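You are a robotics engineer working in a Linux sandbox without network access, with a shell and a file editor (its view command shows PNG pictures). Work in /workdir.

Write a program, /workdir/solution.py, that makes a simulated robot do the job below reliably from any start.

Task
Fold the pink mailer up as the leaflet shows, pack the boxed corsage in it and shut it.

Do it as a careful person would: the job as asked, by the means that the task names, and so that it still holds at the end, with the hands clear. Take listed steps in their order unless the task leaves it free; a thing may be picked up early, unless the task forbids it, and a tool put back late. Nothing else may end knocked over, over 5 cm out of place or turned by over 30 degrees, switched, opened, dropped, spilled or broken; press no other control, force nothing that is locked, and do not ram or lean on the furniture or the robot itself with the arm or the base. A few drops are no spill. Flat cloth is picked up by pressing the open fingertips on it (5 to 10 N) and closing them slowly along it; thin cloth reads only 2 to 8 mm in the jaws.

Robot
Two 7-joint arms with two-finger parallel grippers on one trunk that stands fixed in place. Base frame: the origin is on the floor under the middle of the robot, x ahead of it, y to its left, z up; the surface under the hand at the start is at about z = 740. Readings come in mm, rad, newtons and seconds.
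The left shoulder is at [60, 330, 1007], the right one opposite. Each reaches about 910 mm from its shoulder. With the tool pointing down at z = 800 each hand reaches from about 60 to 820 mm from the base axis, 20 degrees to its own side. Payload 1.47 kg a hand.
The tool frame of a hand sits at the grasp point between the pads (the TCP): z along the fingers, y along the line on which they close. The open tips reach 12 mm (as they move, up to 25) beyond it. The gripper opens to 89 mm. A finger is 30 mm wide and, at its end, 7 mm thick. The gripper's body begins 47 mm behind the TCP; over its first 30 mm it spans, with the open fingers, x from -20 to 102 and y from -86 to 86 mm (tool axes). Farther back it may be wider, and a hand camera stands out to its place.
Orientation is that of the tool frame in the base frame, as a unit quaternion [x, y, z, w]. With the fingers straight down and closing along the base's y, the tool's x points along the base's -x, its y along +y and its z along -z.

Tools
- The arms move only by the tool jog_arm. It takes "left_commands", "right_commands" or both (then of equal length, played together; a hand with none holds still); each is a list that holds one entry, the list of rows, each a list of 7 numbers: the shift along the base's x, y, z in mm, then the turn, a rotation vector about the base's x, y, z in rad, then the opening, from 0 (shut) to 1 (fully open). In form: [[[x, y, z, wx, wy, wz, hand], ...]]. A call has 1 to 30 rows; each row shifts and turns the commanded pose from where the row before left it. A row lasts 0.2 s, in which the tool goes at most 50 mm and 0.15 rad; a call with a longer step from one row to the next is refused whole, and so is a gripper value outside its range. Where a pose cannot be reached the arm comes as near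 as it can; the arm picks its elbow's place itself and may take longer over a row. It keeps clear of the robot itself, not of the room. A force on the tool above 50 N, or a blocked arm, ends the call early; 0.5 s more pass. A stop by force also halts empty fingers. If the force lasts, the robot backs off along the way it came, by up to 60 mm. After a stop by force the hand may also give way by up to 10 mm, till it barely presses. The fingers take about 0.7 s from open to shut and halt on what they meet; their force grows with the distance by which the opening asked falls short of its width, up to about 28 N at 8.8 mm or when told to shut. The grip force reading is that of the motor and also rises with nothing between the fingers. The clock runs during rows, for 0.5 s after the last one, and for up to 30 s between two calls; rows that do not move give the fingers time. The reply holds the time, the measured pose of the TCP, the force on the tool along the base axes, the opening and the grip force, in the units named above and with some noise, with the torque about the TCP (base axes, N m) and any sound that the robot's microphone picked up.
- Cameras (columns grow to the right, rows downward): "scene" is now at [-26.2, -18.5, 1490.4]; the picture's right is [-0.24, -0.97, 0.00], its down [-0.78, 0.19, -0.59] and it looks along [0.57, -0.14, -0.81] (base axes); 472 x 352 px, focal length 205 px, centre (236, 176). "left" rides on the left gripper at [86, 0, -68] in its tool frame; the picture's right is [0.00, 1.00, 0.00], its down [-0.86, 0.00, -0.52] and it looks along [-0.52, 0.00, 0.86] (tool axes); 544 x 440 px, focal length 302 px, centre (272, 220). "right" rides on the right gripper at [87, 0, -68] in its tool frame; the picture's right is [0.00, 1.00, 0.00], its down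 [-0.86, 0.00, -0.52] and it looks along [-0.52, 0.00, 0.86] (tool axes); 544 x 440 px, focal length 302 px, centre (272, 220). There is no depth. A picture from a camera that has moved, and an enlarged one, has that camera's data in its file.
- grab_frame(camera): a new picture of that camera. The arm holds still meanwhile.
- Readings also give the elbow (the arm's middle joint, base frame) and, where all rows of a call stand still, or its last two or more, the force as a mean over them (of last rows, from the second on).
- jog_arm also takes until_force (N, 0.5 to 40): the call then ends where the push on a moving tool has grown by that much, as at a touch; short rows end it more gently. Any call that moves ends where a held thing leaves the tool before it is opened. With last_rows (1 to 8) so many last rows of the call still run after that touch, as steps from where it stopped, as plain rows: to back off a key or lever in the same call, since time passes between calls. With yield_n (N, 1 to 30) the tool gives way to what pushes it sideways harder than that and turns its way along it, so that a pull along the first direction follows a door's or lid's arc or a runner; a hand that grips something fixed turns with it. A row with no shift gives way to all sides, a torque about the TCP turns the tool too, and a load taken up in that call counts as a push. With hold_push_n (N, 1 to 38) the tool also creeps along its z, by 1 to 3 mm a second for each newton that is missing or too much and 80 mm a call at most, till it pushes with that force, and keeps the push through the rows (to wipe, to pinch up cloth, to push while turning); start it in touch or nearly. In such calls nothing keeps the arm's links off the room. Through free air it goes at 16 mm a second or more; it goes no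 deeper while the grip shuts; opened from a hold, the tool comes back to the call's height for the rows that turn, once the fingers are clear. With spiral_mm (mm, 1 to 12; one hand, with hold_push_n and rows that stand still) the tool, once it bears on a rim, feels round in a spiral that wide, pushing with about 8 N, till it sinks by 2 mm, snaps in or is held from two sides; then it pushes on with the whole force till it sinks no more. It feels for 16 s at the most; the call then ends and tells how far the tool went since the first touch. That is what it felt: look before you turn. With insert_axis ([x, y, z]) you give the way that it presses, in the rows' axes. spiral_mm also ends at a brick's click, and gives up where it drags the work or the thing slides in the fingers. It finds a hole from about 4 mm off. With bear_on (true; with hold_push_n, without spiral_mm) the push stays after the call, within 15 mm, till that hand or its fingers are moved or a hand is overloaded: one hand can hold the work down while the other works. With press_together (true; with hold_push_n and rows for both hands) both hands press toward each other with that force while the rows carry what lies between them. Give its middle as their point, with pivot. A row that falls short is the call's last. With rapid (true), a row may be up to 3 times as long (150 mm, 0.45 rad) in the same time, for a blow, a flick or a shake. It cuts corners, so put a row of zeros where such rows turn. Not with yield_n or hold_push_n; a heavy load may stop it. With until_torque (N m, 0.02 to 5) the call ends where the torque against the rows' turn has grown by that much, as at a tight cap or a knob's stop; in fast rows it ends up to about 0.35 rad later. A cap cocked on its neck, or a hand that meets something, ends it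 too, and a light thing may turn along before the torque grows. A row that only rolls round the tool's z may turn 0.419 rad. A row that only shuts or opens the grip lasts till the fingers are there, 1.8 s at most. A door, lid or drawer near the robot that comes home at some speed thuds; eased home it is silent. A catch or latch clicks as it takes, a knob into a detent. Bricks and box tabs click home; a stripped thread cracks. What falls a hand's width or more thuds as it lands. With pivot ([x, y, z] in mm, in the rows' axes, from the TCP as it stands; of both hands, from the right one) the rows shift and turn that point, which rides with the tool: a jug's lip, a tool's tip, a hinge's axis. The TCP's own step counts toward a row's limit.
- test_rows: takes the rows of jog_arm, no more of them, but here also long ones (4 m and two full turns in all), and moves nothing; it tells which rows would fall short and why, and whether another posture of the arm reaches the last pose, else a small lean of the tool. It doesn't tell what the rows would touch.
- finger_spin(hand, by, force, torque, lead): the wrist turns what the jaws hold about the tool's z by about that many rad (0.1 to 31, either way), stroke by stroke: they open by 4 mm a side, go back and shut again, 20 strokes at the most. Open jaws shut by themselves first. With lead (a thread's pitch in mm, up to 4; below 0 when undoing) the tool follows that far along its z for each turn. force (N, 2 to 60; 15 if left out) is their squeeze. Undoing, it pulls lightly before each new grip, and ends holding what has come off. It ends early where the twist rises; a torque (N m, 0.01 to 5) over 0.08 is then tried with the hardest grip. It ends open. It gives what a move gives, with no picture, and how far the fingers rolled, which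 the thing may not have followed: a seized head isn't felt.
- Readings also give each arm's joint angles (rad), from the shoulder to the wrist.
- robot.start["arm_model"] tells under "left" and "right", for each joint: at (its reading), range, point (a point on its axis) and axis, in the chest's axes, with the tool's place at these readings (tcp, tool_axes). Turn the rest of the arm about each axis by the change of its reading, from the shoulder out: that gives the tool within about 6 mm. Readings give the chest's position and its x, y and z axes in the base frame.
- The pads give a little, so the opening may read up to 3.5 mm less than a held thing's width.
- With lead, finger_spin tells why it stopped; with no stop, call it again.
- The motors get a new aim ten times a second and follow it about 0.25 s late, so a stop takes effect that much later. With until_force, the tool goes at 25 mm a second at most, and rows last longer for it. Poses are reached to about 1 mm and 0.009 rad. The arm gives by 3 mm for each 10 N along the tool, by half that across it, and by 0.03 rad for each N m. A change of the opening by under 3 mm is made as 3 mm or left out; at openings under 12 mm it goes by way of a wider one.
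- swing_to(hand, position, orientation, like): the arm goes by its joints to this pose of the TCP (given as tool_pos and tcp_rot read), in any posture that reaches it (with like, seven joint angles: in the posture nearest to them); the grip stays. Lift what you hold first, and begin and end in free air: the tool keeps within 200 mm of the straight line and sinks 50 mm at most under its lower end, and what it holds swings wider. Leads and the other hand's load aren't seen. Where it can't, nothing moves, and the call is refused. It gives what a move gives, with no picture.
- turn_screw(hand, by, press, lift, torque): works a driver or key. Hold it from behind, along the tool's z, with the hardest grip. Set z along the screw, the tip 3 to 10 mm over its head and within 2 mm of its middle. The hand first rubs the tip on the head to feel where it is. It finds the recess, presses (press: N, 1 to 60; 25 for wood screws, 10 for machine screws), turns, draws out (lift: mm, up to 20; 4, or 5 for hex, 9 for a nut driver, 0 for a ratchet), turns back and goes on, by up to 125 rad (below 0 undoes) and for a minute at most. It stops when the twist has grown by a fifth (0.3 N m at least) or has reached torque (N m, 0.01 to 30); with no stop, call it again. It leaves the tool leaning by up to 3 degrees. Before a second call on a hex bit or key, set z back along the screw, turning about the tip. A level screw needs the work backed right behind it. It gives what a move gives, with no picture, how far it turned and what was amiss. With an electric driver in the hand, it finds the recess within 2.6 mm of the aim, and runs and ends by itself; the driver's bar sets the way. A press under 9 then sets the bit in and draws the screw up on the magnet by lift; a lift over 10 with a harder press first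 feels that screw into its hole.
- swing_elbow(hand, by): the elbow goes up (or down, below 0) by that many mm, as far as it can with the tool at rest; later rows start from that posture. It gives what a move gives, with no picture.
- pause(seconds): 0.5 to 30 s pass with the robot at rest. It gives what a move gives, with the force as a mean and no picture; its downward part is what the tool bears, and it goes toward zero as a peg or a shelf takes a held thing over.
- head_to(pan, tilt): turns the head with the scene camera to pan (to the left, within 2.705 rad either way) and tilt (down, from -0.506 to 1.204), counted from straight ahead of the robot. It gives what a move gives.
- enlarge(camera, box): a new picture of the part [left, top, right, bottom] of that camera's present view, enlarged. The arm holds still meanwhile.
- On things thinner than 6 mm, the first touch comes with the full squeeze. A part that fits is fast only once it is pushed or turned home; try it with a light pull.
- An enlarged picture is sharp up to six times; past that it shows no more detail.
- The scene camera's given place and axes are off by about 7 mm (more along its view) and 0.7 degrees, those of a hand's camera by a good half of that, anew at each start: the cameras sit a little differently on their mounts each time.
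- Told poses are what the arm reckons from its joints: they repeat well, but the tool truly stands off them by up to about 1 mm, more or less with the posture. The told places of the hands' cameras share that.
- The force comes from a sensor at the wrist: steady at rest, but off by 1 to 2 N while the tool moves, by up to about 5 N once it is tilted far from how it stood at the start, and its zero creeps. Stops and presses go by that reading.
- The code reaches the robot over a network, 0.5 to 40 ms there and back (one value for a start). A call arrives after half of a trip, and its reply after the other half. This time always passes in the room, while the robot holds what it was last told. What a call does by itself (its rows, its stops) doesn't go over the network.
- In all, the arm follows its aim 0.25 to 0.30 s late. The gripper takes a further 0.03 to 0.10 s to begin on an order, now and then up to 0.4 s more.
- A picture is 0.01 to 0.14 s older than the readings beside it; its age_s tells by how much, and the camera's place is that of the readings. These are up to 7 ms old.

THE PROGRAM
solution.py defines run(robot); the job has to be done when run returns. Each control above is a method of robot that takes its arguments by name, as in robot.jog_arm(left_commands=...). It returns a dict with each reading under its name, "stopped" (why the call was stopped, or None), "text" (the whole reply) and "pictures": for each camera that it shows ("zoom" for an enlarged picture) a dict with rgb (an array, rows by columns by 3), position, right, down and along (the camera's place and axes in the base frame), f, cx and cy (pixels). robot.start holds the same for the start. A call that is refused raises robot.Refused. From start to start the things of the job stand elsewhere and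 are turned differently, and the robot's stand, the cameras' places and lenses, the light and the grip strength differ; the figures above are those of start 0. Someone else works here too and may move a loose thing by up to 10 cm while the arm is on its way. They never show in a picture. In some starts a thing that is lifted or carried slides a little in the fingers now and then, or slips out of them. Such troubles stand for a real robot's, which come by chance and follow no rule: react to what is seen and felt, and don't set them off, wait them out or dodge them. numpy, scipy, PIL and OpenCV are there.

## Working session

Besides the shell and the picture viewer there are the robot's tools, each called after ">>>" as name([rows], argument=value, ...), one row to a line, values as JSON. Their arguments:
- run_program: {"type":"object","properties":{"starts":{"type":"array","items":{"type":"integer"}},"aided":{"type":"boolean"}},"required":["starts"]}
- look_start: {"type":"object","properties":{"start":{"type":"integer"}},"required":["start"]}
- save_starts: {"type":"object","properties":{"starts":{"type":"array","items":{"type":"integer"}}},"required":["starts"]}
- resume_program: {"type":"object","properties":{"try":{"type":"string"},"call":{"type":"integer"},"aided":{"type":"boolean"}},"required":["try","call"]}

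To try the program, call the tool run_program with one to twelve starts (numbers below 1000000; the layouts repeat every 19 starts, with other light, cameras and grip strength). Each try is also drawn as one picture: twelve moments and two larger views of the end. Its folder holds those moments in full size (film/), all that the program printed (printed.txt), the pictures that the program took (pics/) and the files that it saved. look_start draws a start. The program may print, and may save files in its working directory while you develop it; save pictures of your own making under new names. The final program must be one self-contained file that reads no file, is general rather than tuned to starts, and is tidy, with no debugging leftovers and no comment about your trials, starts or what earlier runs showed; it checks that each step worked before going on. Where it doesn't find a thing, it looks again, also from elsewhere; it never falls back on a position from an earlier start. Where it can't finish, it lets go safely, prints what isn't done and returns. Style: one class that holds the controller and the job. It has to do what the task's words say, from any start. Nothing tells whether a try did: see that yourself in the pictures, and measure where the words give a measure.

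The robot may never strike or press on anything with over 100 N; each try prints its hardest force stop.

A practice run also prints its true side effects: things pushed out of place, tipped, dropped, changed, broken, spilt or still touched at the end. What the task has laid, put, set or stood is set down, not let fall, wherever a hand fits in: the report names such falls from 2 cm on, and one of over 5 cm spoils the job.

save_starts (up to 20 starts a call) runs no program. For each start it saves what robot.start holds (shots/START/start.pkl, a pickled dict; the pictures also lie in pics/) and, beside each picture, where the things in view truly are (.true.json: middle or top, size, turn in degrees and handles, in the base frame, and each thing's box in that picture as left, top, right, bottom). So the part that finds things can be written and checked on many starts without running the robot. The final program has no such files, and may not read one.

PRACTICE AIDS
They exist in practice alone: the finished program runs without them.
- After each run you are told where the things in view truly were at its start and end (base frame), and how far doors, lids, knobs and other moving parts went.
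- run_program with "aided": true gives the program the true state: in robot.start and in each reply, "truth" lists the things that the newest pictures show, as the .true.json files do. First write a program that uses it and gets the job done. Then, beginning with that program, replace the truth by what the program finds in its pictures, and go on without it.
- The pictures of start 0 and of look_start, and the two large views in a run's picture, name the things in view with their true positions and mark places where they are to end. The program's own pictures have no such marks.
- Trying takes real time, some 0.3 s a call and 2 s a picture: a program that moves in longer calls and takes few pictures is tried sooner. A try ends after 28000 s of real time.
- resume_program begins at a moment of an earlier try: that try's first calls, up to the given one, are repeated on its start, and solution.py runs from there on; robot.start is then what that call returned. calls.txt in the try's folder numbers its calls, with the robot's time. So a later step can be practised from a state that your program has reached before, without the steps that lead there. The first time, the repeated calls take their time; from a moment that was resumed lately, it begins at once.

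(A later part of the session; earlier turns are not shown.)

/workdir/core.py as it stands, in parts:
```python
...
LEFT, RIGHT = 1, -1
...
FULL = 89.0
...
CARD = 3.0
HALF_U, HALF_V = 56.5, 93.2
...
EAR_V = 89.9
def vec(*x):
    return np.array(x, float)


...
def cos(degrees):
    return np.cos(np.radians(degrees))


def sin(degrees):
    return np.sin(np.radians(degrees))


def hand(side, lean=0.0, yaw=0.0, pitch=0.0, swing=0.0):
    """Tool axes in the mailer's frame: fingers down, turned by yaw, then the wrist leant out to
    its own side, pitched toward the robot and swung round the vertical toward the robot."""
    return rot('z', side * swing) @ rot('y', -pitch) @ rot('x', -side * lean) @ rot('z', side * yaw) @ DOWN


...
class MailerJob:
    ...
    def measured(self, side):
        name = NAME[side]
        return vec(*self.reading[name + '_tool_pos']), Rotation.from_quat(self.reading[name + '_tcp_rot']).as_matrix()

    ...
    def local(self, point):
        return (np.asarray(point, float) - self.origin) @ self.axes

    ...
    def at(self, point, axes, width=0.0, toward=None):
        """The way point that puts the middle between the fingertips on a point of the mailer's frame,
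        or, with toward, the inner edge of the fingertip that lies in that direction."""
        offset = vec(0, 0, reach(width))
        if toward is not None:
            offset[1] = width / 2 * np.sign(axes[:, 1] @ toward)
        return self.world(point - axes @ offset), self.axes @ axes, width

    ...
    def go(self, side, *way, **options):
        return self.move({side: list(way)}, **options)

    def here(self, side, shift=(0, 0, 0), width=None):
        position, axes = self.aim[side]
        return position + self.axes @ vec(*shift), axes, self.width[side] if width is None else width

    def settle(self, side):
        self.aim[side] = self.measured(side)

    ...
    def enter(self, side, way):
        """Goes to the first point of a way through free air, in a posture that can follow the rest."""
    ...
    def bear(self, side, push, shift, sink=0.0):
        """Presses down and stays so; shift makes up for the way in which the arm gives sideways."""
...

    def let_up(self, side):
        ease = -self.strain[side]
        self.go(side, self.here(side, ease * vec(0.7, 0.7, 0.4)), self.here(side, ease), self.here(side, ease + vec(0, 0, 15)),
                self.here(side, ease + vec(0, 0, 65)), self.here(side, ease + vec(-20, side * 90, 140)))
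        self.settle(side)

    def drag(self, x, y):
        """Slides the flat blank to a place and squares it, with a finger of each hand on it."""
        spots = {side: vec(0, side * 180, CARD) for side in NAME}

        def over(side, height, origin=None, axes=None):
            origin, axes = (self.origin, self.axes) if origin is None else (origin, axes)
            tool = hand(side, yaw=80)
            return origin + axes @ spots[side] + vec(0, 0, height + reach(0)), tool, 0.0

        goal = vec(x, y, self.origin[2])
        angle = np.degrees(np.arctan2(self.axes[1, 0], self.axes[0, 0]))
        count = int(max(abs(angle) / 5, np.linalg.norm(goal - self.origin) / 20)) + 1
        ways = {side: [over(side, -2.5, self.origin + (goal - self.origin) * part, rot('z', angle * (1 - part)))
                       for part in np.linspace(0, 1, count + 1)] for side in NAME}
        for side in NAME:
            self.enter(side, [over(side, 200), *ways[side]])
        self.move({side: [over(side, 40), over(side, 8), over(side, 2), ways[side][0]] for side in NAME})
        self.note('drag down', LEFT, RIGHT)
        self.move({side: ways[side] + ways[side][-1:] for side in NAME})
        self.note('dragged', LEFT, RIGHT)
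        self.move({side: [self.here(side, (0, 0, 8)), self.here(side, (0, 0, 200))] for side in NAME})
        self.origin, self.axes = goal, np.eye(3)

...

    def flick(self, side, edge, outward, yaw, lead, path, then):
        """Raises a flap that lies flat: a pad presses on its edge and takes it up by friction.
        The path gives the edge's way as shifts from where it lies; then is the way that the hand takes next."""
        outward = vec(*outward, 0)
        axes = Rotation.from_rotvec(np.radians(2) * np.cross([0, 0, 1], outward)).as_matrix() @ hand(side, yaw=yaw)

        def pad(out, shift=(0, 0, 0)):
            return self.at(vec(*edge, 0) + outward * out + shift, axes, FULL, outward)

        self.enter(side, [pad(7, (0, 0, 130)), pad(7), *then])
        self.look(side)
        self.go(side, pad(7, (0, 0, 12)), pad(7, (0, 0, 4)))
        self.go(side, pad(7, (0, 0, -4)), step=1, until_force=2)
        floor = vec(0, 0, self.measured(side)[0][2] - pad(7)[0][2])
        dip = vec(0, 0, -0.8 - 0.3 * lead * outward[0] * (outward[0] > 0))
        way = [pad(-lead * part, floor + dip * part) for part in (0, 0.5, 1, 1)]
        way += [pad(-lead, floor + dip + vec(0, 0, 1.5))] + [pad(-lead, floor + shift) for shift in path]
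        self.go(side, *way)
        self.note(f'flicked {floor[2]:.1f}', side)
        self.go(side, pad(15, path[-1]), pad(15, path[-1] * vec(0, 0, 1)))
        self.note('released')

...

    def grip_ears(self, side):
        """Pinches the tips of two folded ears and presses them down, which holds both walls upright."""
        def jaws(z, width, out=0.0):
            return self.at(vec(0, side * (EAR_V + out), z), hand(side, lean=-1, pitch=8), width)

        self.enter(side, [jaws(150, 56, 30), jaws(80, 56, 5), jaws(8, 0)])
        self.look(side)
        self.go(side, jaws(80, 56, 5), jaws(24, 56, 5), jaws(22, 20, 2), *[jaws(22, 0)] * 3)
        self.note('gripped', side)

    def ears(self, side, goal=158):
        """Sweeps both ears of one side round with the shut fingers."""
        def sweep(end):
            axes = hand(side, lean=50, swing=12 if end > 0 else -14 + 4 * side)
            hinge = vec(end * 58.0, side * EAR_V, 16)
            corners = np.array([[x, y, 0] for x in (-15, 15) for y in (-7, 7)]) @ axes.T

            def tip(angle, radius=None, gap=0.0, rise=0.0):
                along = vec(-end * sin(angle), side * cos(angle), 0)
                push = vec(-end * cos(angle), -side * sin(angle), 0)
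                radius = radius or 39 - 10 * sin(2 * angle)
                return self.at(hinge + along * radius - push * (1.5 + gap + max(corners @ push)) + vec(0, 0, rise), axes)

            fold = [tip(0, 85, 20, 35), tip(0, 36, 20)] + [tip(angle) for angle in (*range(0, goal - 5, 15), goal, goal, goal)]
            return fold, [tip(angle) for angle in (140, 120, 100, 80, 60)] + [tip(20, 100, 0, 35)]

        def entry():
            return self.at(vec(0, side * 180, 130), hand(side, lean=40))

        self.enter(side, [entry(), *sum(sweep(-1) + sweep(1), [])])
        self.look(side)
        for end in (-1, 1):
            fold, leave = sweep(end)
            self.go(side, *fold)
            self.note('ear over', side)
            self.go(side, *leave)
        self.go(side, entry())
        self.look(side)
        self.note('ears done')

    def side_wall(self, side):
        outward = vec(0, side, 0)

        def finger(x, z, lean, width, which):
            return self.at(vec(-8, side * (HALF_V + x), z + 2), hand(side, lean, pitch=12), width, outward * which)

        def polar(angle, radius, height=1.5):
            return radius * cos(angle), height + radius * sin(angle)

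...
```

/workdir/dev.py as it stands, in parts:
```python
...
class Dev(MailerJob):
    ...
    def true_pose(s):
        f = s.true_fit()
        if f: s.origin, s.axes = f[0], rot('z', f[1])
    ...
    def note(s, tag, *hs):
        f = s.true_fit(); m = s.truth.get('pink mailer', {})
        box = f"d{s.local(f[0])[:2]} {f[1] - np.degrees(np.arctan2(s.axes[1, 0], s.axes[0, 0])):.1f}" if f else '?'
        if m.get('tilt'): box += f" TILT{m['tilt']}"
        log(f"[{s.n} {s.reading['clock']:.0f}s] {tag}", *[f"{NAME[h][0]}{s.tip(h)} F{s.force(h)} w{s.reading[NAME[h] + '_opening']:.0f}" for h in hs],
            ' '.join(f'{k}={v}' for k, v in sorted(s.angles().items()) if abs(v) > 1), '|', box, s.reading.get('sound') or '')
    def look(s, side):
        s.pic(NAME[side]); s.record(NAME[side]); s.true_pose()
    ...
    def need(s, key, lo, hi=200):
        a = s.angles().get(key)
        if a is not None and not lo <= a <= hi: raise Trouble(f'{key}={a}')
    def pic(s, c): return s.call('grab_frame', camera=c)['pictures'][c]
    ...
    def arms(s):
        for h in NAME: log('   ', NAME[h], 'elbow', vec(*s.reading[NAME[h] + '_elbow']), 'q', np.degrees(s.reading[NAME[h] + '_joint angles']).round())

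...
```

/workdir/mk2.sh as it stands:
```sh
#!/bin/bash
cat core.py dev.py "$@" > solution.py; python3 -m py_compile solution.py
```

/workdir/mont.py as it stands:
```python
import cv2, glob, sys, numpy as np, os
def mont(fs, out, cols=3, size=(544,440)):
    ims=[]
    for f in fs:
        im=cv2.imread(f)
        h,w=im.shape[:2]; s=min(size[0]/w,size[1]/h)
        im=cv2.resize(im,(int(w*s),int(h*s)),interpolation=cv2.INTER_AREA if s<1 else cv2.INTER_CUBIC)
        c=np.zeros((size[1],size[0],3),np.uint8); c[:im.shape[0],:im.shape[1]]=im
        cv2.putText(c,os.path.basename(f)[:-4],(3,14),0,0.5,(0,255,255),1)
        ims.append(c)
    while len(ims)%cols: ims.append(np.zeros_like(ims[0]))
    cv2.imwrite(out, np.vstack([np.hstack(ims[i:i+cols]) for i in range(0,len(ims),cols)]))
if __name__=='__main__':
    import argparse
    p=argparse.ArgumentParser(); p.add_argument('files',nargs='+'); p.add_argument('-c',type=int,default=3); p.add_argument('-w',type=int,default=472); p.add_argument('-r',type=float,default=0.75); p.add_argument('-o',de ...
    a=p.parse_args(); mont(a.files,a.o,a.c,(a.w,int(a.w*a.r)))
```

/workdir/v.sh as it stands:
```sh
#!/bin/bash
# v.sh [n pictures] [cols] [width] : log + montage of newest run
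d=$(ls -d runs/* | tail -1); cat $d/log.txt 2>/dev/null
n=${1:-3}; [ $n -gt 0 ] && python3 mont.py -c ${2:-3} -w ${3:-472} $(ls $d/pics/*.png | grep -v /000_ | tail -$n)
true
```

>>> resume_program(try="024_start3", call=46, aided=true)

```text
start 3: the program ran to its end; ended at 170 s after 40 calls; force stops 0; side effects: mailer is still touched; mailer right front ear is still touched; mailer left front ear is still touched; mailer right back ear is still touched; mailer left back ear is still touched; mailer right side is still touched; picture: runs/028_start3/film.png
truly, at the start (base frame, mm): pink mailer middle [344.0, 89.0, 741.0], turned -97.0 degrees; boxed corsage middle [502.0, -124.0, 757.0], turned 157.0 degrees; pink mailer inside top [348.0, 88.0, 743.0], turned -97.0 degrees; pink mailer right back ear middle [413.0, -36.0, 741.0], turned to 0.0 degrees (shut 90.0, open 0.0); pink mailer right lid wing middle [501.0, -35.0, 741.0], turned to 0.0 degrees (shut 90.0, open 0.0); pink mailer right inner wall middle [320.0, -98.0, 741.0], turned to 0.0 degrees (shut 90.0, open 0.0); pink mailer right wall top middle [324.0, -66.0, 741.0], turned to 0.0 degrees (shut 90.0, open 0.0); pink mailer right outer wall middle [328.0, -33.0, 741.0], turned to -0.0 degrees (shut 90.0, open 0.0); pink mailer left inner wall middle [367.0, 275.0, 741.0], turned to 0.0 degrees (shut 90.0, open 0.0); pink mailer left wall top middle [363.0, 243.0, 741.0], turned to 0.0 degrees (shut 90.0, open 0.0); pink mailer left outer wall middle [359.0, 211.0, 741.0], turned to -0.0 degrees (shut 90.0, open 0.0); pink mailer left back ear middle [442.0, 192.0, 741.0], turned to 0.0 degrees (shut 90.0, open 0.0); pink mailer left front ear middle [274.0, 213.0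, 741.0], turned to -0.0 degrees (shut 90.0, open 0.0); pink mailer lid middle [513.0, 67.0, 741.0], turned to -0.0 degrees (shut 90.0, open 0.0); pink mailer back wall middle [429.0, 78.0, 741.0], turned to -0.0 degrees (shut 90.0, open 0.0); pink mailer left lid wing middle [527.0, 170.0, 741.0], turned to 0.0 degrees (shut 90.0, open 0.0)
truly, at the end (base frame, mm): pink mailer middle [353.0, 98.0, 741.0], turned -93.0 degrees; boxed corsage middle [502.0, -124.0, 757.0], turned 157.0 degrees; pink mailer inside top [357.0, 98.0, 743.0], turned -93.0 degrees; pink mailer right front ear middle [318.0, 9.0, 769.0], turned to 89.5 degrees (shut 90.0, open 0.0); pink mailer left front ear middle [325.0, 184.0, 769.0], turned to 101.1 degrees (shut 90.0, open 0.0); pink mailer right back ear middle [380.0, 7.0, 769.0], turned to 89.5 degrees (shut 90.0, open 0.0); pink mailer right outer wall middle [348.0, -25.0, 742.0], turned to 0.1 degrees (shut 90.0, open 0.0); pink mailer left back ear middle [388.0, 184.0, 769.0], turned to 96.0 degrees (shut 90.0, open 0.0); pink mailer left outer wall middle [359.0, 221.0, 742.0], turned to 0.1 degrees (shut 90.0, open 0.0); pink mailer right wall top middle [346.0, -58.0, 742.0], turned to -0.3 degrees (shut 90.0, open 0.0); pink mailer left wall top middle [360.0, 254.0, 742.0], turned to -1.2 degrees (shut 90.0, open 0.0); pink mailer left lid wing middle [403.0, 199.0, 855.0], turned to 0.0 degrees (shut 90.0, open 0.0); pink mailer right inner wall middle [345.0, -90.0, 742.0], turned to 0.2 degrees (shut 90.0, open 0.0); pink mailer front wall middle [297.0, 100.0, 771.0], turned to 91.0 degrees (shut 90.0, open 0.0); pink mailer left inner wall middle [361.0, 283.0, 754.0], turned to 26.8 degrees (shut 90.0, open 0.0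); pink mailer back wall middle [408.0, 95.0, 771.0], turned to 92.3 degrees (shut 90.0, open 0.0)
truly, parts that move: pink mailer right back ear turns from 90 (shut) to 0 (open) degrees: 0 at the start, -1.1 to 150.7 on the way, 89.5 at the end; pink mailer right lid wing turns from 90 (shut) to 0 (open) degrees: 0 at the start, 0 to 1.3 on the way, 1.2 at the end; pink mailer right inner wall turns from 90 (shut) to 0 (open) degrees: 0 at the start, 0 to 0.3 on the way, 0.2 at the end; pink mailer right wall top turns from 90 (shut) to 0 (open) degrees: 0 at the start, -0.3 to 0 on the way, -0.3 at the end; pink mailer right outer wall turns from 90 (shut) to 0 (open) degrees: -0 at the start, -0 to 0.2 on the way, 0.1 at the end; pink mailer left inner wall turns from 90 (shut) to 0 (open) degrees: 0 at the start, 0 to 61.4 on the way, 26.8 at the end; pink mailer left wall top turns from 90 (shut) to 0 (open) degrees: 0 at the start, -1.2 to 9.5 on the way, -1.2 at the end; pink mailer left outer wall turns from 90 (shut) to 0 (open) degrees: -0 at the start, -0.1 to 0.2 on the way, 0.1 at the end
```

```bash
cd /workdir; ./v.sh 4 2 544
```

```text
[48 89s] start l[ -0.2 135.4   5.5] F[-1.6 -2.8 21.3] w0 r[   0.2 -219.2  269.3] F[ 0.2  0.1 -0.4] w0 bw=80 fw=80 lid=8 tf=2 | d[0. 0.] 0.0 
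[48 89s] plan right stay 8.31 best 0.61 [-42. -45.  60. 157.  85.  76. 148.] bw=80 fw=80 lid=8 tf=2 | d[0. 0.] 0.0 
[52 100s] ear over r[-26.  -53.1  16.3] F[ 1.  -0.1 -0.1] w0 bw=80 fw=74 rfe=155 | d[0.7 0.3] 0.5 
[54 106s] ear over r[ 25.1 -53.6  16.8] F[-0.4 -0.2 -0.2] w0 bw=76 fw=74 rbe=151 rfe=80 | d[0.7 0.5] 0.3 
[57 110s] ears done bw=76 rbe=78 rfe=80 | d[0. 0.] 0.0 
[57 110s] plan right stay 3.92 best 0.14 [ -21.  -24.   69.  136.   20.   50. -144.] bw=76 rbe=78 rfe=80 | d[0. 0.] 0.0 
[61 121s] gripped r[ -0.2 -90.   21.7] F[ 1.9 -0.9  0.7] w3 bw=76 fw=74 rbe=90 rfe=90 | d[-0.1  0.2] -0.1 
OFF 62 left [-2.6  1.3 -6.8] 0.01 [ 0.1 -0.1 -0.3] 
[65 128s] ear over l[-25.1  53.3  16. ] F[ 0.8  0.4 -0.7] w0 bw=76 fw=74 lfe=153 rbe=92 rfe=92 | d[ 1.  -1.5] -0.5 
[67 136s] ear over l[25.3 52.8 15.6] F[-0.7  0.2 -0.5] w0 bw=76 fw=74 lbe=148 lfe=79 rbe=91 rfe=91 | d[ 2.  -1.2] -1.1 
[70 139s] ears done bw=76 fw=74 lfe=75 lid=7 rbe=91 rfe=90 | d[0. 0.] -0.0 
[71 142s] pressed r[  1.4 -87.8   5. ] F[-1.5  1.9 27.5] w3 bw=92 fw=91 lfe=75 lid=7 rbe=90 rfe=90 | d[0.6 2.6] 1.3 
[71 142s] held r[  1.4 -87.8   5. ] F[-1.5  1.9 27.5] w3 bw=92 fw=91 lfe=75 lid=7 rbe=90 rfe=90 | d[0.6 2.6] 1.3 
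[71 142s] plan left stay 3.31 best 0.46 [  64.  -51.  -54.  157.  -42.   65. -140.] bw=92 fw=91 lfe=75 lid=7 rbe=90 rfe=90 | d[0.6 2.6] 1.3 
[77 155s] flicked 0.4 l[-23.9 132.1  58.9] F[-1.2  3.9  6.3] w89 fw=91 lbe=80 lfe=81 liw=61 lwt=10 rbe=90 rfe=90 | d[ 0.2 -2.4] -0.0 
[78 156s] released bw=92 fw=91 lbe=80 lfe=79 liw=27 rbe=89 rfe=90 | d[ 0.2 -2.3] 0.0 
[79 160s] side up l[-8.7 39.3 90.6] F[ 0.3 -0.4  0.1] w45 bw=92 fw=91 lbe=80 lfe=79 lid=7 rbe=89 rfe=89 | d[-0.  -2.2] 0.2 
[81 163s] side free bw=92 fw=91 lfe=79 lid=7 liw=27 rbe=89 rfe=89 | d[0. 0.] 0.0 
[82 166s] rolled l[-6.7 83.9 61. ] F[ 0.2 -0.2  0.4] w34 bw=92 fw=91 lbe=80 lfe=79 rbe=89 rfe=89 | d[ 0.2 -0. ] -0.2 
OFF 83 left [1.  1.4 5.9] 0.023 [-6.5  8.3 18.8] 
[83 167s] down l[-6.8 80.  36.2] F[-6.5  8.3 18.8] w37 bw=92 fw=91 lbe=85 lfe=89 rbe=89 rfe=89 | d[ 0.4 -0. ] -0.2 
OFF 84 left [ 2.3 -2.1  8.6] 0.021 [-6.8  2.1 22.8] 
[84 169s] closing l[-5.3 86.  30.8] F[-6.8  2.1 22.8] w25 fw=91 lbe=96 lfe=103 liw=27 rbe=90 rfe=90 | d[ 0.5 -0.1] -0.3 
OFF 85 left [ 3.2 -1.1  9.5] 0.032 [-8.3  6.3 28.5] 
[85 170s] pinched l[-4.1 88.5 26.2] F[-8.3  6.3 28.5] w29 fw=91 lbe=96 lfe=101 liw=27 rbe=90 rfe=90 | d[ 0.5 -0.1] -0.3 
    left elbow [  93.   406.2 1293.2] q [  79.  -18.  -62.  164.  -62.   21. -109.]
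    right elbow [  55.  -174.  1261.1] q [ -73.  -24.  128.  138.   28.   26. -144.]
```

```bash
cd /workdir && cat > t2.py <<'E'
START=78
def main(j):
    j.strain[RIGHT]=vec(-2,-6,-10.6); j.width[RIGHT]=0; j.width[LEFT]=FULL
    j.pic('left'); j.true_pose(); j.note('start',LEFT,RIGHT)
    side=LEFT; outward=vec(0,side,0)
    def finger(x, z, lean, width, which):
        return j.at(vec(-8, side * (HALF_V + x), z + 2), hand(side, lean, pitch=12), width, outward * which)
    def polar(angle, radius, height=1.5):
        return radius * cos(angle), height + radius * sin(angle)
    way = [finger(*polar(angle, radius), 10, 45, 1) for angle, radius in
                   ((2, 134), (2, 123), (4, 117), (10, 114), (20, 110), (32, 106), (45, 102), (60, 100), (75, 98), (90, 96))]
    j.go(side, j.here(side,width=45)); j.note('w45',side)
    for i,w in enumerate(way[:7]):
        j.go(side,w); j.note(f'w{i}',side)
        if i in (0,3,5): j.pic('left')
E
./mk2.sh t2.py
```

```text
(no output)
```

>>> resume_program(try="028_start3", call=78, aided=true)

```text
start 3: the program ran to its end; ended at 163 s after 12 calls; force stops 0; side effects: mailer is still touched; mailer right front ear is still touched; mailer right back ear is still touched; mailer right side is still touched; picture: runs/029_start3/film.png
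truly, at the start (base frame, mm): pink mailer middle [344.0, 89.0, 741.0], turned -97.0 degrees; boxed corsage middle [502.0, -124.0, 757.0], turned 157.0 degrees; pink mailer inside top [348.0, 88.0, 743.0], turned -97.0 degrees; pink mailer right back ear middle [413.0, -36.0, 741.0], turned to 0.0 degrees (shut 90.0, open 0.0); pink mailer right lid wing middle [501.0, -35.0, 741.0], turned to 0.0 degrees (shut 90.0, open 0.0); pink mailer right inner wall middle [320.0, -98.0, 741.0], turned to 0.0 degrees (shut 90.0, open 0.0); pink mailer right wall top middle [324.0, -66.0, 741.0], turned to 0.0 degrees (shut 90.0, open 0.0); pink mailer right outer wall middle [328.0, -33.0, 741.0], turned to -0.0 degrees (shut 90.0, open 0.0); pink mailer left inner wall middle [367.0, 275.0, 741.0], turned to 0.0 degrees (shut 90.0, open 0.0); pink mailer left wall top middle [363.0, 243.0, 741.0], turned to 0.0 degrees (shut 90.0, open 0.0); pink mailer left outer wall middle [359.0, 211.0, 741.0], turned to -0.0 degrees (shut 90.0, open 0.0); pink mailer left back ear middle [442.0, 192.0, 741.0], turned to 0.0 degrees (shut 90.0, open 0.0); pink mailer left front ear middle [274.0, 213.0, 741.0], turned to -0.0 degrees (shut 90.0, open 0.0); pink mailer lid middle [513.0, 67.0, 741.0], turned to -0.0 degrees (shut 90.0, open 0.0); pink mailer back wall middle [429.0, 78.0, 741.0], turned to -0.0 degrees (shut 90.0, open 0.0); pink mailer left lid wing middle [527.0, 170.0, 741.0], turned to 0.0 degrees (shut 90.0, open 0.0)
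truly, at the end (base frame, mm): pink mailer middle [353.0, 98.0, 741.0], turned -92.0 degrees; boxed corsage middle [502.0, -124.0, 757.0], turned 157.0 degrees; pink mailer inside top [357.0, 98.0, 743.0], turned -92.0 degrees; pink mailer right front ear middle [318.0, 9.0, 769.0], turned to 89.4 degrees (shut 90.0, open 0.0); pink mailer right back ear middle [380.0, 7.0, 769.0], turned to 89.4 degrees (shut 90.0, open 0.0); pink mailer right outer wall middle [348.0, -25.0, 742.0], turned to 0.2 degrees (shut 90.0, open 0.0); pink mailer right wall top middle [346.0, -58.0, 742.0], turned to -0.3 degrees (shut 90.0, open 0.0); pink mailer left lid wing middle [403.0, 200.0, 856.0], turned to 0.0 degrees (shut 90.0, open 0.0); pink mailer left front ear middle [325.0, 194.0, 769.0], turned to 79.3 degrees (shut 90.0, open 0.0); pink mailer left inner wall middle [361.0, 283.0, 754.0], turned to 26.9 degrees (shut 90.0, open 0.0); pink mailer left back ear middle [388.0, 191.0, 769.0], turned to 79.7 degrees (shut 90.0, open 0.0); pink mailer left wall top middle [360.0, 254.0, 742.0], turned to -1.5 degrees (shut 90.0, open 0.0); pink mailer right inner wall middle [345.0, -90.0, 742.0], turned to 0.3 degrees (shut 90.0, open 0.0); pink mailer front wall middle [297.0, 100.0, 771.0], turned to 90.9 degrees (shut 90.0, open 0.0); pink mailer left outer wall middle [358.0, 221.0, 742.0], turned to 0.1 degrees (shut 90.0, open 0.0); pink mailer back wall middle [408.0, 96.0, 771.0], turned to 92.3 degrees (shut 90.0, open 0.0)
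truly, parts that move: pink mailer right back ear turns from 90 (shut) to 0 (open) degrees: 0 at the start, -1.1 to 150.7 on the way, 89.4 at the end; pink mailer right lid wing turns from 90 (shut) to 0 (open) degrees: 0 at the start, 0 to 1.3 on the way, 1.3 at the end; pink mailer right inner wall turns from 90 (shut) to 0 (open) degrees: 0 at the start, 0 to 0.3 on the way, 0.3 at the end; pink mailer right wall top turns from 90 (shut) to 0 (open) degrees: 0 at the start, -0.3 to 0 on the way, -0.3 at the end; pink mailer right outer wall turns from 90 (shut) to 0 (open) degrees: -0 at the start, -0 to 0.5 on the way, 0.2 at the end; pink mailer left inner wall turns from 90 (shut) to 0 (open) degrees: 0 at the start, 0 to 61.4 on the way, 26.9 at the end; pink mailer left wall top turns from 90 (shut) to 0 (open) degrees: 0 at the start, -1.5 to 10.2 on the way, -1.5 at the end; pink mailer left outer wall turns from 90 (shut) to 0 (open) degrees: -0 at the start, -0.1 to 2.4 on the way, 0.1 at the end
```

```bash
cd /workdir; ./v.sh 4 2 544
```

```text
[79 156s] start l[-24.3 189.4  56.6] F[ 0.2 -0.2  0.2] w89 r[ -1.  -90.5   4.8] F[-0.8 -2.5 29.5] w3 bw=92 fw=91 lbe=80 lfe=79 liw=27 rbe=89 rfe=90 | d[0. 0.] 0.0 
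[80 158s] w45 l[-24.6 189.   45.7] F[0.4 0.  0.2] w45 bw=92 fw=91 lbe=80 lfe=79 liw=27 rbe=89 rfe=90 | d[0. 0.] 0.0 
[81 158s] w0 l[ -8.6 205.   11.7] F[ 0.  -0.5  0.5] w45 bw=92 fw=91 lbe=80 lfe=79 liw=22 rbe=89 rfe=90 | d[0. 0.] 0.0 
[83 159s] w1 l[ -8.7 194.   11.8] F[0.2 0.1 0.3] w45 bw=92 fw=91 lbe=80 lfe=79 liw=22 rbe=90 rfe=90 | d[0. 0.] 0.0 
[84 160s] w2 l[ -8.1 189.1  15.7] F[0.2 1.6 1. ] w45 bw=92 fw=91 lbe=80 lfe=79 liw=24 rbe=90 rfe=90 | d[0. 0.] 0.0 
[85 161s] w3 l[ -8.7 183.6  26.8] F[0.3 0.3 0.1] w45 bw=92 fw=91 lbe=80 lfe=79 liw=32 lwt=2 rbe=90 rfe=90 | d[0. 0.] 0.0 
[87 162s] w4 l[ -9.1 174.6  44.9] F[-0.2  0.5 -0.1] w45 fw=91 lbe=80 lfe=79 liw=42 lwt=6 rbe=90 rfe=90 | d[ 0.3 -0.1] -0.1 
[88 162s] w5 l[ -9.4 161.3  63.5] F[-0.1  0.6 -0.1] w45 fw=91 lbe=80 lfe=79 liw=53 low=2 lwt=10 rbe=90 rfe=90 | d[ 0.3 -0.1] -0.1 
[90 163s] w6 l[ -8.7 143.2  79.4] F[ 0.2 -0.3  0.3] w45 fw=91 lbe=80 lfe=79 liw=27 lwt=-2 rbe=89 rfe=89 | d[ 0.3 -0.1] -0.1 
```

```bash
cd /workdir
python3 - <<'E'
c=open('core.py').read()
a=c.index("    def grip_ears(self"); b=c.index("    def ears(self")
c=c[:a]+'''    def jaws(self, side, z, width, out=0.0):
        """The hand over the middle of a side wall."""
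        return self.at(vec(0, side * (EAR_V + out), z), hand(side, lean=-1, pitch=8), width)

    def straddle(self, side):
        """Holds the blank down with a finger on either side of two folded ears."""
        self.enter(side, [self.jaws(side, 150, 56, 30), self.jaws(side, 80, 56, 5), self.jaws(side, 6, 56, 5)])
        self.look(side)
        self.go(side, self.jaws(side, 80, 56, 5), self.jaws(side, 16, 56, 5), self.jaws(side, 6, 56, 5))
        self.bear(side, 25, vec(-2, side * 5, 0))

    def press_ears(self, side):
        """Pinches the tips of the two ears and presses them down, which holds the front and back wall upright."""
        self.ease(side)
        self.go(side, self.jaws(side, 22, 56, 4), self.jaws(side, 22, 20, 2), *[self.jaws(side, 22, 0)] * 2)
        self.note('gripped', side)
        self.bear(side, 28, vec(-2, side * 6, 0), 14)

'''+c[b:]
a=c.index("    def let_up(self"); b=c.index("    def drag(self")
c=c[:a]+'''    def ease(self, side):
        """Takes the push off a hand that bears down."""
        position, axes = self.measured(side)
        self.aim[side] = position + self.axes @ self.strain.pop(side), axes
        self.go(side, self.here(side, self.local(position) * 0 + (position - self.aim[side][0]) @ self.axes * vec(0.5, 0.5, 0.5)),
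                (position, axes, self.width[side]), (position + vec(0, 0, 12), axes, self.width[side]))
        self.settle(side)

    def let_up(self, side):
        self.ease(side)
        self.go(side, self.here(side, (0, 0, 55)), self.here(side, (-20, side * 90, 130)))

'''+c[b:]
c=c.replace("""        self.go(side, self.here(side, self.local(position) * 0 + (position - self.aim[side][0]) @ self.axes * vec(0.5, 0.5, 0.5)),
                (position, axes, self.width[side]), (position + vec(0, 0, 12), axes, self.width[side]))
""","""        self.go(side, *[(point, axes, self.width[side]) for point in
                        ((position + self.aim[side][0]) / 2, position, position + vec(0, 0, 12))])
""")
a=c.index("    def side_wall(self")
c=c[:a]+'''    def finger(self, side, x, z, lean, width, which):
        """Puts the outer (1) or inner (-1) fingertip x outside a side wall's crease and z above the table."""
        return self.at(vec(-8, side * (HALF_V + x), z + 2), hand(side, lean, pitch=12), width, vec(0, side * which, 0))

    def raising(self, side):
        way = [self.finger(side, *polar(angle, radius), 10, 45, 1) for angle, radius in
               ((2, 134), (2, 123), (3, 116), (8, 112), (18, 108), (31, 104), (45, 100), (60, 98), (75, 96), (90, 94))]
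        return way + [self.finger(side, *polar(angle, 38, 60.7), 12, 45, 1) for angle in (110, 130, 145)]

    def rolling(self, side):
        points = [polar(35, 115), *[polar(angle, 90) for angle in (42, 55, 70, 85, 95)]]
        points += [polar(angle, 34, 60.7) for angle in (120, 135, 150, 165, 180)]
        way = [self.finger(side, x + 7, z, 12, 34, -1) for x, z in points]
        return way + [self.finger(side, x, z, lean, 34, 1) for x, z, lean in ((4, 48, 8), (2.5, 38, 3), (2, 28, 0))]

    def side_up(self, side):
        path = [vec(0, -side * 60 * (1 - cos(angle)), 60 * sin(angle)) for angle in (6, 18, 34, 50, 66)]
        way = self.raising(side)
        self.flick(side, (-24, side * 216.5), (0, side), 0, 6.0, path, way + self.rolling(side))
        self.go(side, self.here(side, (0, side * 12, 0), 45), *way)
        self.note('side up', side)
        self.go(side, *way[-2:6:-1], self.finger(side, 90, 115, 12, 45, 1), self.finger(side, 115, 125, 12, 34, -1))
        self.note('side free')

    def side_over(self, side):
        self.look(side)
        way = self.rolling(side)
        self.go(side, *way[:11])
        self.note('rolled', side)
        self.go(side, *way[11:])
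        self.note('down', side)
        self.go(side, *[self.finger(side, 2, z, 0, width, 1) for z, width in ((25, 27), (25, 27), (22, 20), (22, 20), (20, 14), (20, 14))])
        self.note('closing', side)
        self.go(side, *[self.at(vec(-8, side * EAR_V, 17), hand(side, pitch=12), 0)] * 4)
        self.note('pinched', side)
'''
c=c.replace("def hand(side, lean","def polar(degrees, radius, height=1.5):\n    return radius * cos(degrees), height + radius * sin(degrees)\n\n\ndef hand(side, lean")
open('core.py','w').write(c)
E
cat > t2.py <<'E'
START=46
def main(j):
    j.strain[LEFT]=vec(-2.4,0.8,-7.6); j.width[RIGHT]=0; j.width[LEFT]=0
    j.pic('left'); j.pic('right'); j.true_pose(); j.note('start',LEFT,RIGHT)
    j.ears(RIGHT); j.need("rfe",60); j.need("rbe",60)
    j.straddle(RIGHT)
    j.let_up(LEFT)
    j.ears(LEFT); j.need('lfe',55); j.need('lbe',55)
    j.side_up(LEFT); j.need('low',20)
    j.press_ears(RIGHT); j.note('held',RIGHT)
    j.side_over(LEFT); j.arms(); j.pic('left'); j.pic('right')
    j.settle(LEFT); j.go(LEFT,j.here(LEFT,width=30),j.here(LEFT,width=30)); j.note('opened',LEFT); j.pic('left')
E
./mk2.sh t2.py
```

```text
(no output)
```

>>> resume_program(try="024_start3", call=46, aided=true)

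```text
start 3: the program ran to its end; ended at 172 s after 41 calls; force stops 1, the hardest at 68 N; side effects: mailer is still touched; mailer right front ear is still touched; mailer right back ear is still touched; mailer right side is still touched; mailer left inner is still touched; picture: runs/030_start3/film.png
truly, at the start (base frame, mm): pink mailer middle [344.0, 89.0, 741.0], turned -97.0 degrees; boxed corsage middle [502.0, -124.0, 757.0], turned 157.0 degrees; pink mailer inside top [348.0, 88.0, 743.0], turned -97.0 degrees; pink mailer right back ear middle [413.0, -36.0, 741.0], turned to 0.0 degrees (shut 90.0, open 0.0); pink mailer right lid wing middle [501.0, -35.0, 741.0], turned to 0.0 degrees (shut 90.0, open 0.0); pink mailer right inner wall middle [320.0, -98.0, 741.0], turned to 0.0 degrees (shut 90.0, open 0.0); pink mailer right wall top middle [324.0, -66.0, 741.0], turned to 0.0 degrees (shut 90.0, open 0.0); pink mailer right outer wall middle [328.0, -33.0, 741.0], turned to -0.0 degrees (shut 90.0, open 0.0); pink mailer left inner wall middle [367.0, 275.0, 741.0], turned to 0.0 degrees (shut 90.0, open 0.0); pink mailer left wall top middle [363.0, 243.0, 741.0], turned to 0.0 degrees (shut 90.0, open 0.0); pink mailer left outer wall middle [359.0, 211.0, 741.0], turned to -0.0 degrees (shut 90.0, open 0.0); pink mailer left back ear middle [442.0, 192.0, 741.0], turned to 0.0 degrees (shut 90.0, open 0.0); pink mailer left front ear middle [274.0, 213.0, 741.0], turned to -0.0 degrees (shut 90.0, open 0.0); pink mailer lid middle [513.0, 67.0, 741.0], turned to -0.0 degrees (shut 90.0, open 0.0); pink mailer back wall middle [429.0, 78.0, 741.0], turned to -0.0 degrees (shut 90.0, open 0.0); pink mailer left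 lid wing middle [527.0, 170.0, 741.0], turned to 0.0 degrees (shut 90.0, open 0.0)
truly, at the end (base frame, mm): pink mailer middle [352.0, 87.0, 741.0], turned -92.0 degrees; boxed corsage middle [502.0, -124.0, 757.0], turned 157.0 degrees; pink mailer inside top [356.0, 87.0, 743.0], turned -92.0 degrees; pink mailer right front ear middle [318.0, -1.0, 769.0], turned to 91.1 degrees (shut 90.0, open 0.0); pink mailer right back ear middle [380.0, -4.0, 769.0], turned to 90.9 degrees (shut 90.0, open 0.0); pink mailer left inner wall middle [357.0, 207.0, 789.0], turned to 116.1 degrees (shut 90.0, open 0.0); pink mailer right outer wall middle [348.0, -36.0, 742.0], turned to 0.0 degrees (shut 90.0, open 0.0); pink mailer left front ear middle [325.0, 179.0, 769.0], turned to 87.4 degrees (shut 90.0, open 0.0); pink mailer left wall top middle [358.0, 232.0, 776.0], turned to 10.6 degrees (shut 90.0, open 0.0); pink mailer left outer wall middle [357.0, 205.0, 758.0], turned to 33.5 degrees (shut 90.0, open 0.0); pink mailer left back ear middle [387.0, 177.0, 769.0], turned to 86.9 degrees (shut 90.0, open 0.0); pink mailer left lid wing middle [404.0, 189.0, 856.0], turned to 1.1 degrees (shut 90.0, open 0.0); pink mailer right wall top middle [346.0, -69.0, 742.0], turned to 0.3 degrees (shut 90.0, open 0.0); pink mailer front wall middle [297.0, 89.0, 771.0], turned to 92.0 degrees (shut 90.0, open 0.0); pink mailer right inner wall middle [345.0, -101.0, 742.0], turned to 0.2 degrees (shut 90.0, open 0.0); pink mailer back wall middle [408.0, 85.0, 771.0], turned to 91.5 degrees (shut 90.0, open 0.0)
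truly, parts that move: pink mailer right back ear turns from 90 (shut) to 0 (open) degrees: 0 at the start, -1.1 to 150.7 on the way, 90.9 at the end; pink mailer right lid wing turns from 90 (shut) to 0 (open) degrees: 0 at the start, 0 to 1.3 on the way, 1.2 at the end; pink mailer right inner wall turns from 90 (shut) to 0 (open) degrees: 0 at the start, 0 to 0.3 on the way, 0.2 at the end; pink mailer right wall top turns from 90 (shut) to 0 (open) degrees: 0 at the start, -0.3 to 0.3 on the way, 0.3 at the end; pink mailer right outer wall turns from 90 (shut) to 0 (open) degrees: -0 at the start, -0 to 0.1 on the way, 0 at the end; pink mailer left inner wall turns from 90 (shut) to 0 (open) degrees: 0 at the start, 0 to 116.1 on the way, 116.1 at the end; pink mailer left wall top turns from 90 (shut) to 0 (open) degrees: 0 at the start, -0.5 to 13.1 on the way, 10.6 at the end; pink mailer left outer wall turns from 90 (shut) to 0 (open) degrees: -0 at the start, -0.1 to 71.6 on the way, 33.5 at the end
```

```bash
cd /workdir; ./v.sh 4 2 544
```

```text
[48 89s] start l[ -0.2 135.4   5.5] F[-1.6 -2.8 21.3] w0 r[   0.2 -219.2  269.3] F[ 0.2  0.1 -0.4] w0 bw=80 fw=80 lid=8 tf=2 | d[0. 0.] 0.0 
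[48 89s] plan right stay 8.31 best 0.61 [-42. -45.  60. 157.  85.  76. 148.] bw=80 fw=80 lid=8 tf=2 | d[0. 0.] 0.0 
[52 100s] ear over r[-26.  -53.1  16.3] F[ 1.  -0.1 -0.1] w0 bw=80 fw=74 rfe=155 | d[0.7 0.3] 0.5 
[54 106s] ear over r[ 25.1 -53.6  16.8] F[-0.4 -0.2 -0.2] w0 bw=76 fw=74 rbe=151 rfe=80 | d[0.7 0.5] 0.3 
[57 110s] ears done bw=76 rbe=78 rfe=80 | d[0. 0.] 0.0 
[57 110s] plan right stay 3.92 best 0.13 [ -21.  -24.   69.  136.   20.   50. -144.] bw=76 rbe=78 rfe=80 | d[0. 0.] 0.0 
[62 123s] pressed r[  0.  -93.8   4.3] F[-2.   0.7 25.5] w58 bw=76 fw=74 rbe=78 rfe=80 | d[0.1 0.2] 0.2 
[67 131s] ear over l[-24.5  53.6  16.5] F[ 0.7  0.3 -0.5] w0 bw=76 fw=75 lfe=152 rbe=78 rfe=80 | d[-0.  -0.1] 0.0 
[69 139s] ear over l[26.2 53.4 16.5] F[-0.8  0.1 -0.3] w0 bw=74 fw=75 lbe=153 lfe=79 rbe=78 rfe=80 | d[-0.  -0.1] 0.0 
[72 142s] ears done bw=74 fw=75 lfe=79 lid=7 rbe=78 rfe=80 | d[0. 0.] 0.0 
[72 142s] plan left stay 3.45 best 0.57 [  63.  -52.  -52.  158.  -41.   65. -139.] bw=74 fw=75 lfe=79 lid=7 rbe=78 rfe=80 | d[0. 0.] 0.0 
[78 155s] flicked 0.5 l[-23.9 132.2  58.7] F[-0.9  4.1  5.8] w89 bw=74 fw=75 lbe=82 lfe=101 liw=59 lwt=10 rbe=78 rfe=80 | d[ 0.2 -3.7] -0.1 
[79 156s] released bw=74 fw=75 lbe=82 lfe=79 liw=25 rbe=78 rfe=80 | d[ 0.2 -3.7] -0.1 
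[80 159s] side up l[-8.9 40.8 90.1] F[0.6 0.4 1.9] w45 fw=75 lbe=83 lfe=83 lid=7 liw=75 low=72 lwt=13 rbe=78 rfe=80 | d[ 0.3 -3.6] -0.0 
[81 162s] side free bw=74 fw=75 lid=7 liw=36 low=33 rbe=78 rfe=80 | d[ 0.2 -3.5] -0.1 
STOP 82 stopped in row 3 (right hand): the held thing left the tool; the commanded pose is now the measured one
[83 165s] gripped r[ -0.1 -89.8  22.1] F[ 1.1 -0.3  3. ] w3 bw=74 fw=74 lid=7 liw=36 low=32 rbe=90 rfe=90 | d[0.8 0.8] -0.5 
[84 168s] pressed r[ -0.  -88.8   4.9] F[-0.3  2.8 27.4] w3 bw=92 fw=92 lid=7 liw=35 low=26 rbe=89 rfe=89 | d[1.  1.8] -0.2 
[84 168s] held r[ -0.  -88.8   4.9] F[-0.3  2.8 27.4] w3 bw=92 fw=92 lid=7 liw=35 low=26 rbe=89 rfe=89 | d[1.  1.8] -0.2 
[86 171s] rolled l[-7.2 82.5 61.3] F[0.1 1.  4.5] w35 fw=92 lbe=88 lfe=88 liw=112 low=38 lwt=13 rbe=91 rfe=91 | d[  0.1 -12.3] 0.4 
STOP 87 stopped in row 3 (left hand): the force on the tool passed its limit at 68 N (the readings are from after the stop); the
    left elbow [  82.  459. 1274.] q [  79.  -30.  -59.  163.  -56.   34. -114.]
    right elbow [  57.1 -180.1 1264. ] q [ -72.  -23.  127.  139.   28.   25. -145.]
TROUBLE stop
[87 172s] end l[-5.8 82.4 55.5] F[-0.1  1.4  5.1] w34 r[   1.3 -102.8    4.7] F[-0.5 -5.2  6.2] w3 fw=92 lbe=87 lfe=88 liw=116 low=34 lwt=11 rbe=91 rfe=91 | d[  1.2 -13.2] 0.4 
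```

```bash
cd /workdir
python3 - <<'E'
c=open('core.py').read()
c=c.replace("def flick(self, side, edge, outward, yaw, lead, path, then):","def flick(self, side, edge, outward, yaw, lead, path, then, width=FULL):")
c=c.replace("Rotation.from_rotvec(np.radians(2) * np.cross([0, 0, 1], outward))","Rotation.from_rotvec(1.05 * CARD / width * np.cross([0, 0, 1], outward))")
c=c.replace("outward * out + shift, axes, FULL, outward)","outward * out + shift, axes, width, outward)")
c=c.replace("0, 6.0, path, way + self.rolling(side))","0, 6.5, path, way + self.rolling(side), 64)")
c=c.replace("self.go(side, self.here(side, (0, side * 12, 0), 45), *way)","self.go(side, self.here(side, (0, side * 8, 0), 45), *way)")
c=c.replace('''    def press_ears(self, side):
        """Pinches the tips of the two ears and presses them down, which holds the front and back wall upright."""
''','''    def pinch_ears(self, side):
''').replace('''        self.note('gripped', side)
        self.bear(side, 28, vec(-2, side * 6, 0), 14)
''','''        self.note('gripped', side)
''')
c=c.replace('''    def side_over(self, side):
        self.look(side)
        way = self.rolling(side)
        self.go(side, *way[:11])
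        self.note('rolled', side)
''','''    def side_over(self, side, first):
        self.look(side)
        way = self.rolling(side)
        self.go(side, *way[:10])
        self.note('rolled', side)
        if first:
            self.bear(-side, 28, vec(-2, -side * 6, 0), 14)
        way = way[10:]
        self.go(side, way[0])
        self.note('rolled', side)
''').replace("self.go(side, *way[11:])","self.go(side, *way[1:])")
open('core.py','w').write(c)
E
cat > t2.py <<'E'
START=72
def main(j):
    j.strain[RIGHT]=vec(-2,-5,-9.5); j.width[RIGHT]=56; j.width[LEFT]=0
    j.pic('left'); j.true_pose(); j.note('start',LEFT,RIGHT)
    j.side_up(LEFT); j.need('low',20)
    j.pinch_ears(RIGHT)
    j.side_over(LEFT,True); j.arms(); j.pic('left'); j.pic('right')
    j.settle(LEFT); j.go(LEFT,j.here(LEFT,width=30),j.here(LEFT,width=30)); j.note('opened',LEFT); j.pic('left')
E
./mk2.sh t2.py
```

```text
(no output)
```

>>> resume_program(try="030_start3", call=72, aided=true)

```text
start 3: the program ran to its end; ended at 177 s after 23 calls; force stops 0; side effects: mailer is still touched; mailer right front ear is still touched; mailer right back ear is still touched; mailer right side is still touched; mailer left inner is still touched; picture: runs/031_start3/film.png
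truly, at the start (base frame, mm): pink mailer middle [344.0, 89.0, 741.0], turned -97.0 degrees; boxed corsage middle [502.0, -124.0, 757.0], turned 157.0 degrees; pink mailer inside top [348.0, 88.0, 743.0], turned -97.0 degrees; pink mailer right back ear middle [413.0, -36.0, 741.0], turned to 0.0 degrees (shut 90.0, open 0.0); pink mailer right lid wing middle [501.0, -35.0, 741.0], turned to 0.0 degrees (shut 90.0, open 0.0); pink mailer right inner wall middle [320.0, -98.0, 741.0], turned to 0.0 degrees (shut 90.0, open 0.0); pink mailer right wall top middle [324.0, -66.0, 741.0], turned to 0.0 degrees (shut 90.0, open 0.0); pink mailer right outer wall middle [328.0, -33.0, 741.0], turned to -0.0 degrees (shut 90.0, open 0.0); pink mailer left inner wall middle [367.0, 275.0, 741.0], turned to 0.0 degrees (shut 90.0, open 0.0); pink mailer left wall top middle [363.0, 243.0, 741.0], turned to 0.0 degrees (shut 90.0, open 0.0); pink mailer left outer wall middle [359.0, 211.0, 741.0], turned to -0.0 degrees (shut 90.0, open 0.0); pink mailer left back ear middle [442.0, 192.0, 741.0], turned to 0.0 degrees (shut 90.0, open 0.0); pink mailer left front ear middle [274.0, 213.0, 741.0], turned to -0.0 degrees (shut 90.0, open 0.0); pink mailer lid middle [513.0, 67.0, 741.0], turned to -0.0 degrees (shut 90.0, open 0.0); pink mailer back wall middle [429.0, 78.0, 741.0], turned to -0.0 degrees (shut 90.0, open 0.0); pink mailer left lid wing middle [527.0, 170.0, 741.0], turned to 0.0 degrees (shut 90.0, open 0.0)
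truly, at the end (base frame, mm): pink mailer middle [352.0, 101.0, 741.0], turned -93.0 degrees; boxed corsage middle [502.0, -124.0, 757.0], turned 157.0 degrees; pink mailer inside top [356.0, 101.0, 743.0], turned -93.0 degrees; pink mailer left inner wall middle [355.0, 182.0, 777.0], turned to 118.1 degrees (shut 90.0, open 0.0); pink mailer left outer wall middle [356.0, 194.0, 771.0], turned to 90.3 degrees (shut 90.0, open 0.0); pink mailer left wall top middle [356.0, 191.0, 803.0], turned to 47.3 degrees (shut 90.0, open 0.0); pink mailer left front ear middle [325.0, 192.0, 769.0], turned to 89.8 degrees (shut 90.0, open 0.0); pink mailer right front ear middle [317.0, 12.0, 769.0], turned to 89.7 degrees (shut 90.0, open 0.0); pink mailer right back ear middle [379.0, 10.0, 769.0], turned to 89.7 degrees (shut 90.0, open 0.0); pink mailer right outer wall middle [347.0, -22.0, 742.0], turned to 0.1 degrees (shut 90.0, open 0.0); pink mailer right wall top middle [345.0, -55.0, 742.0], turned to 0.3 degrees (shut 90.0, open 0.0); pink mailer left lid wing middle [409.0, 202.0, 856.0], turned to -5.2 degrees (shut 90.0, open 0.0); pink mailer front wall middle [296.0, 103.0, 771.0], turned to 91.6 degrees (shut 90.0, open 0.0); pink mailer right inner wall middle [344.0, -87.0, 742.0], turned to 0.2 degrees (shut 90.0, open 0.0); pink mailer back wall middle [408.0, 98.0, 771.0], turned to 91.4 degrees (shut 90.0, open 0.0); pink mailer lid middle [402.0, 99.0, 855.0], turned to 3.7 degrees (shut 90.0, open 0.0)
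truly, parts that move: pink mailer right back ear turns from 90 (shut) to 0 (open) degrees: 0 at the start, -1.1 to 150.7 on the way, 89.7 at the end; pink mailer right lid wing turns from 90 (shut) to 0 (open) degrees: 0 at the start, 0 to 1.3 on the way, 1.2 at the end; pink mailer right inner wall turns from 90 (shut) to 0 (open) degrees: 0 at the start, 0 to 0.3 on the way, 0.2 at the end; pink mailer right wall top turns from 90 (shut) to 0 (open) degrees: 0 at the start, -0.3 to 0.3 on the way, 0.3 at the end; pink mailer right outer wall turns from 90 (shut) to 0 (open) degrees: -0 at the start, -0 to 0.1 on the way, 0.1 at the end; pink mailer left inner wall turns from 90 (shut) to 0 (open) degrees: 0 at the start, 0 to 134.2 on the way, 118.1 at the end; pink mailer left wall top turns from 90 (shut) to 0 (open) degrees: 0 at the start, -0.1 to 51.6 on the way, 47.3 at the end; pink mailer left outer wall turns from 90 (shut) to 0 (open) degrees: -0 at the start, -0.1 to 90.6 on the way, 90.3 at the end
```

```bash
cd /workdir; ./v.sh 4 2 544
```

```text
[73 142s] start l[  0.6 180.8 129.3] F[ 0.3 -0.1 -0.4] w0 r[ -0.3 -93.8   4.1] F[-1.8  0.4 25.6] w59 bw=74 fw=75 lfe=79 lid=7 rbe=78 rfe=80 | d[0. 0.] 0.0 
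[73 142s] plan left stay 3.54 best 0.57 [  59.  -53.  -51.  158.  -40.   66. -142.] bw=74 fw=75 lfe=79 lid=7 rbe=78 rfe=80 | d[0. 0.] 0.0 
[79 155s] flicked 1.1 l[-23.5 144.   59.1] F[-1.4  3.4  5.5] w65 bw=74 fw=75 lbe=82 lfe=79 liw=59 lwt=11 rbe=78 rfe=80 | d[ 0.6 -2.7] -0.1 
[80 156s] released bw=74 fw=75 lbe=82 lfe=79 liw=26 rbe=78 rfe=80 | d[ 0.6 -2.7] -0.1 
[81 159s] side up l[-9.4 40.5 89.9] F[-0.   0.1  1.9] w45 fw=75 lbe=84 lfe=84 lid=7 liw=74 low=73 lwt=14 rbe=78 rfe=80 | d[ 0.5 -2.6] -0.1 
[82 162s] side free bw=74 fw=75 lid=7 liw=35 low=33 lwt=2 rbe=78 rfe=80 | d[ 0.6 -2.7] -0.1 
STOP 83 stopped in row 3 (right hand): the held thing left the tool; the commanded pose is now the measured one
[84 164s] gripped r[ -0.3 -89.5  22. ] F[0.7 0.5 1.8] w3 bw=74 fw=75 lid=7 liw=35 low=32 lwt=2 rbe=89 rfe=89 | d[1.  1.8] -0.7 
[86 167s] rolled l[-6.7 84.2 69.2] F[ 1.3 -0.4  3.3] w34 fw=75 lbe=89 lfe=89 liw=77 low=87 lwt=13 rbe=90 rfe=90 | d[-0.3 -2. ] 0.3 
[87 170s] pressed r[  1.1 -89.6   4.9] F[-1.1  1.8 28. ] w3 fw=92 lbe=90 lfe=90 liw=78 llw=-3 low=89 lwt=12 rbe=90 rfe=90 | d[0.  0.9] 0.7 
[88 171s] rolled l[-7.3 83.6 60. ] F[0.6 0.5 3.6] w34 fw=92 lbe=90 lfe=90 liw=95 llw=-4 low=89 lwt=12 rbe=90 rfe=90 | d[0.  0.9] 0.7 
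[89 172s] down l[-8.2 78.3 30.8] F[ 0.1 -0.8  1.7] w34 fw=92 lbe=90 lfe=90 liw=132 llw=-5 low=90 lwt=11 rbe=90 rfe=90 | d[0.  0.9] 0.7 
[90 174s] closing l[-7.4 85.  24.6] F[-2.3 -6.3  6.9] w20 fw=92 lbe=90 lfe=90 liw=134 llw=-5 low=91 lwt=28 rbe=90 rfe=90 | d[0.  0.9] 0.7 
[91 175s] pinched l[-7.5 89.4 20.7] F[-4.  -0.2 14.5] w11 fw=92 lbe=90 lfe=90 liw=126 llw=-5 low=91 lwt=51 rbe=90 rfe=90 | d[0.  0.9] 0.7 
    left elbow [  98.   405.1 1293. ] q [  82.  -18.  -65.  164.  -60.   21. -111.]
    right elbow [  54.1 -174.1 1260. ] q [ -72.  -24.  128.  138.   28.   25. -144.]
[94 176s] opened l[-7.8 89.7 20.8] F[ 0.3 -1.4  0.3] w30 fw=92 lbe=90 lfe=90 liw=118 llw=-5 low=90 lwt=47 rbe=90 rfe=90 | d[0.  0.9] 0.7 
```

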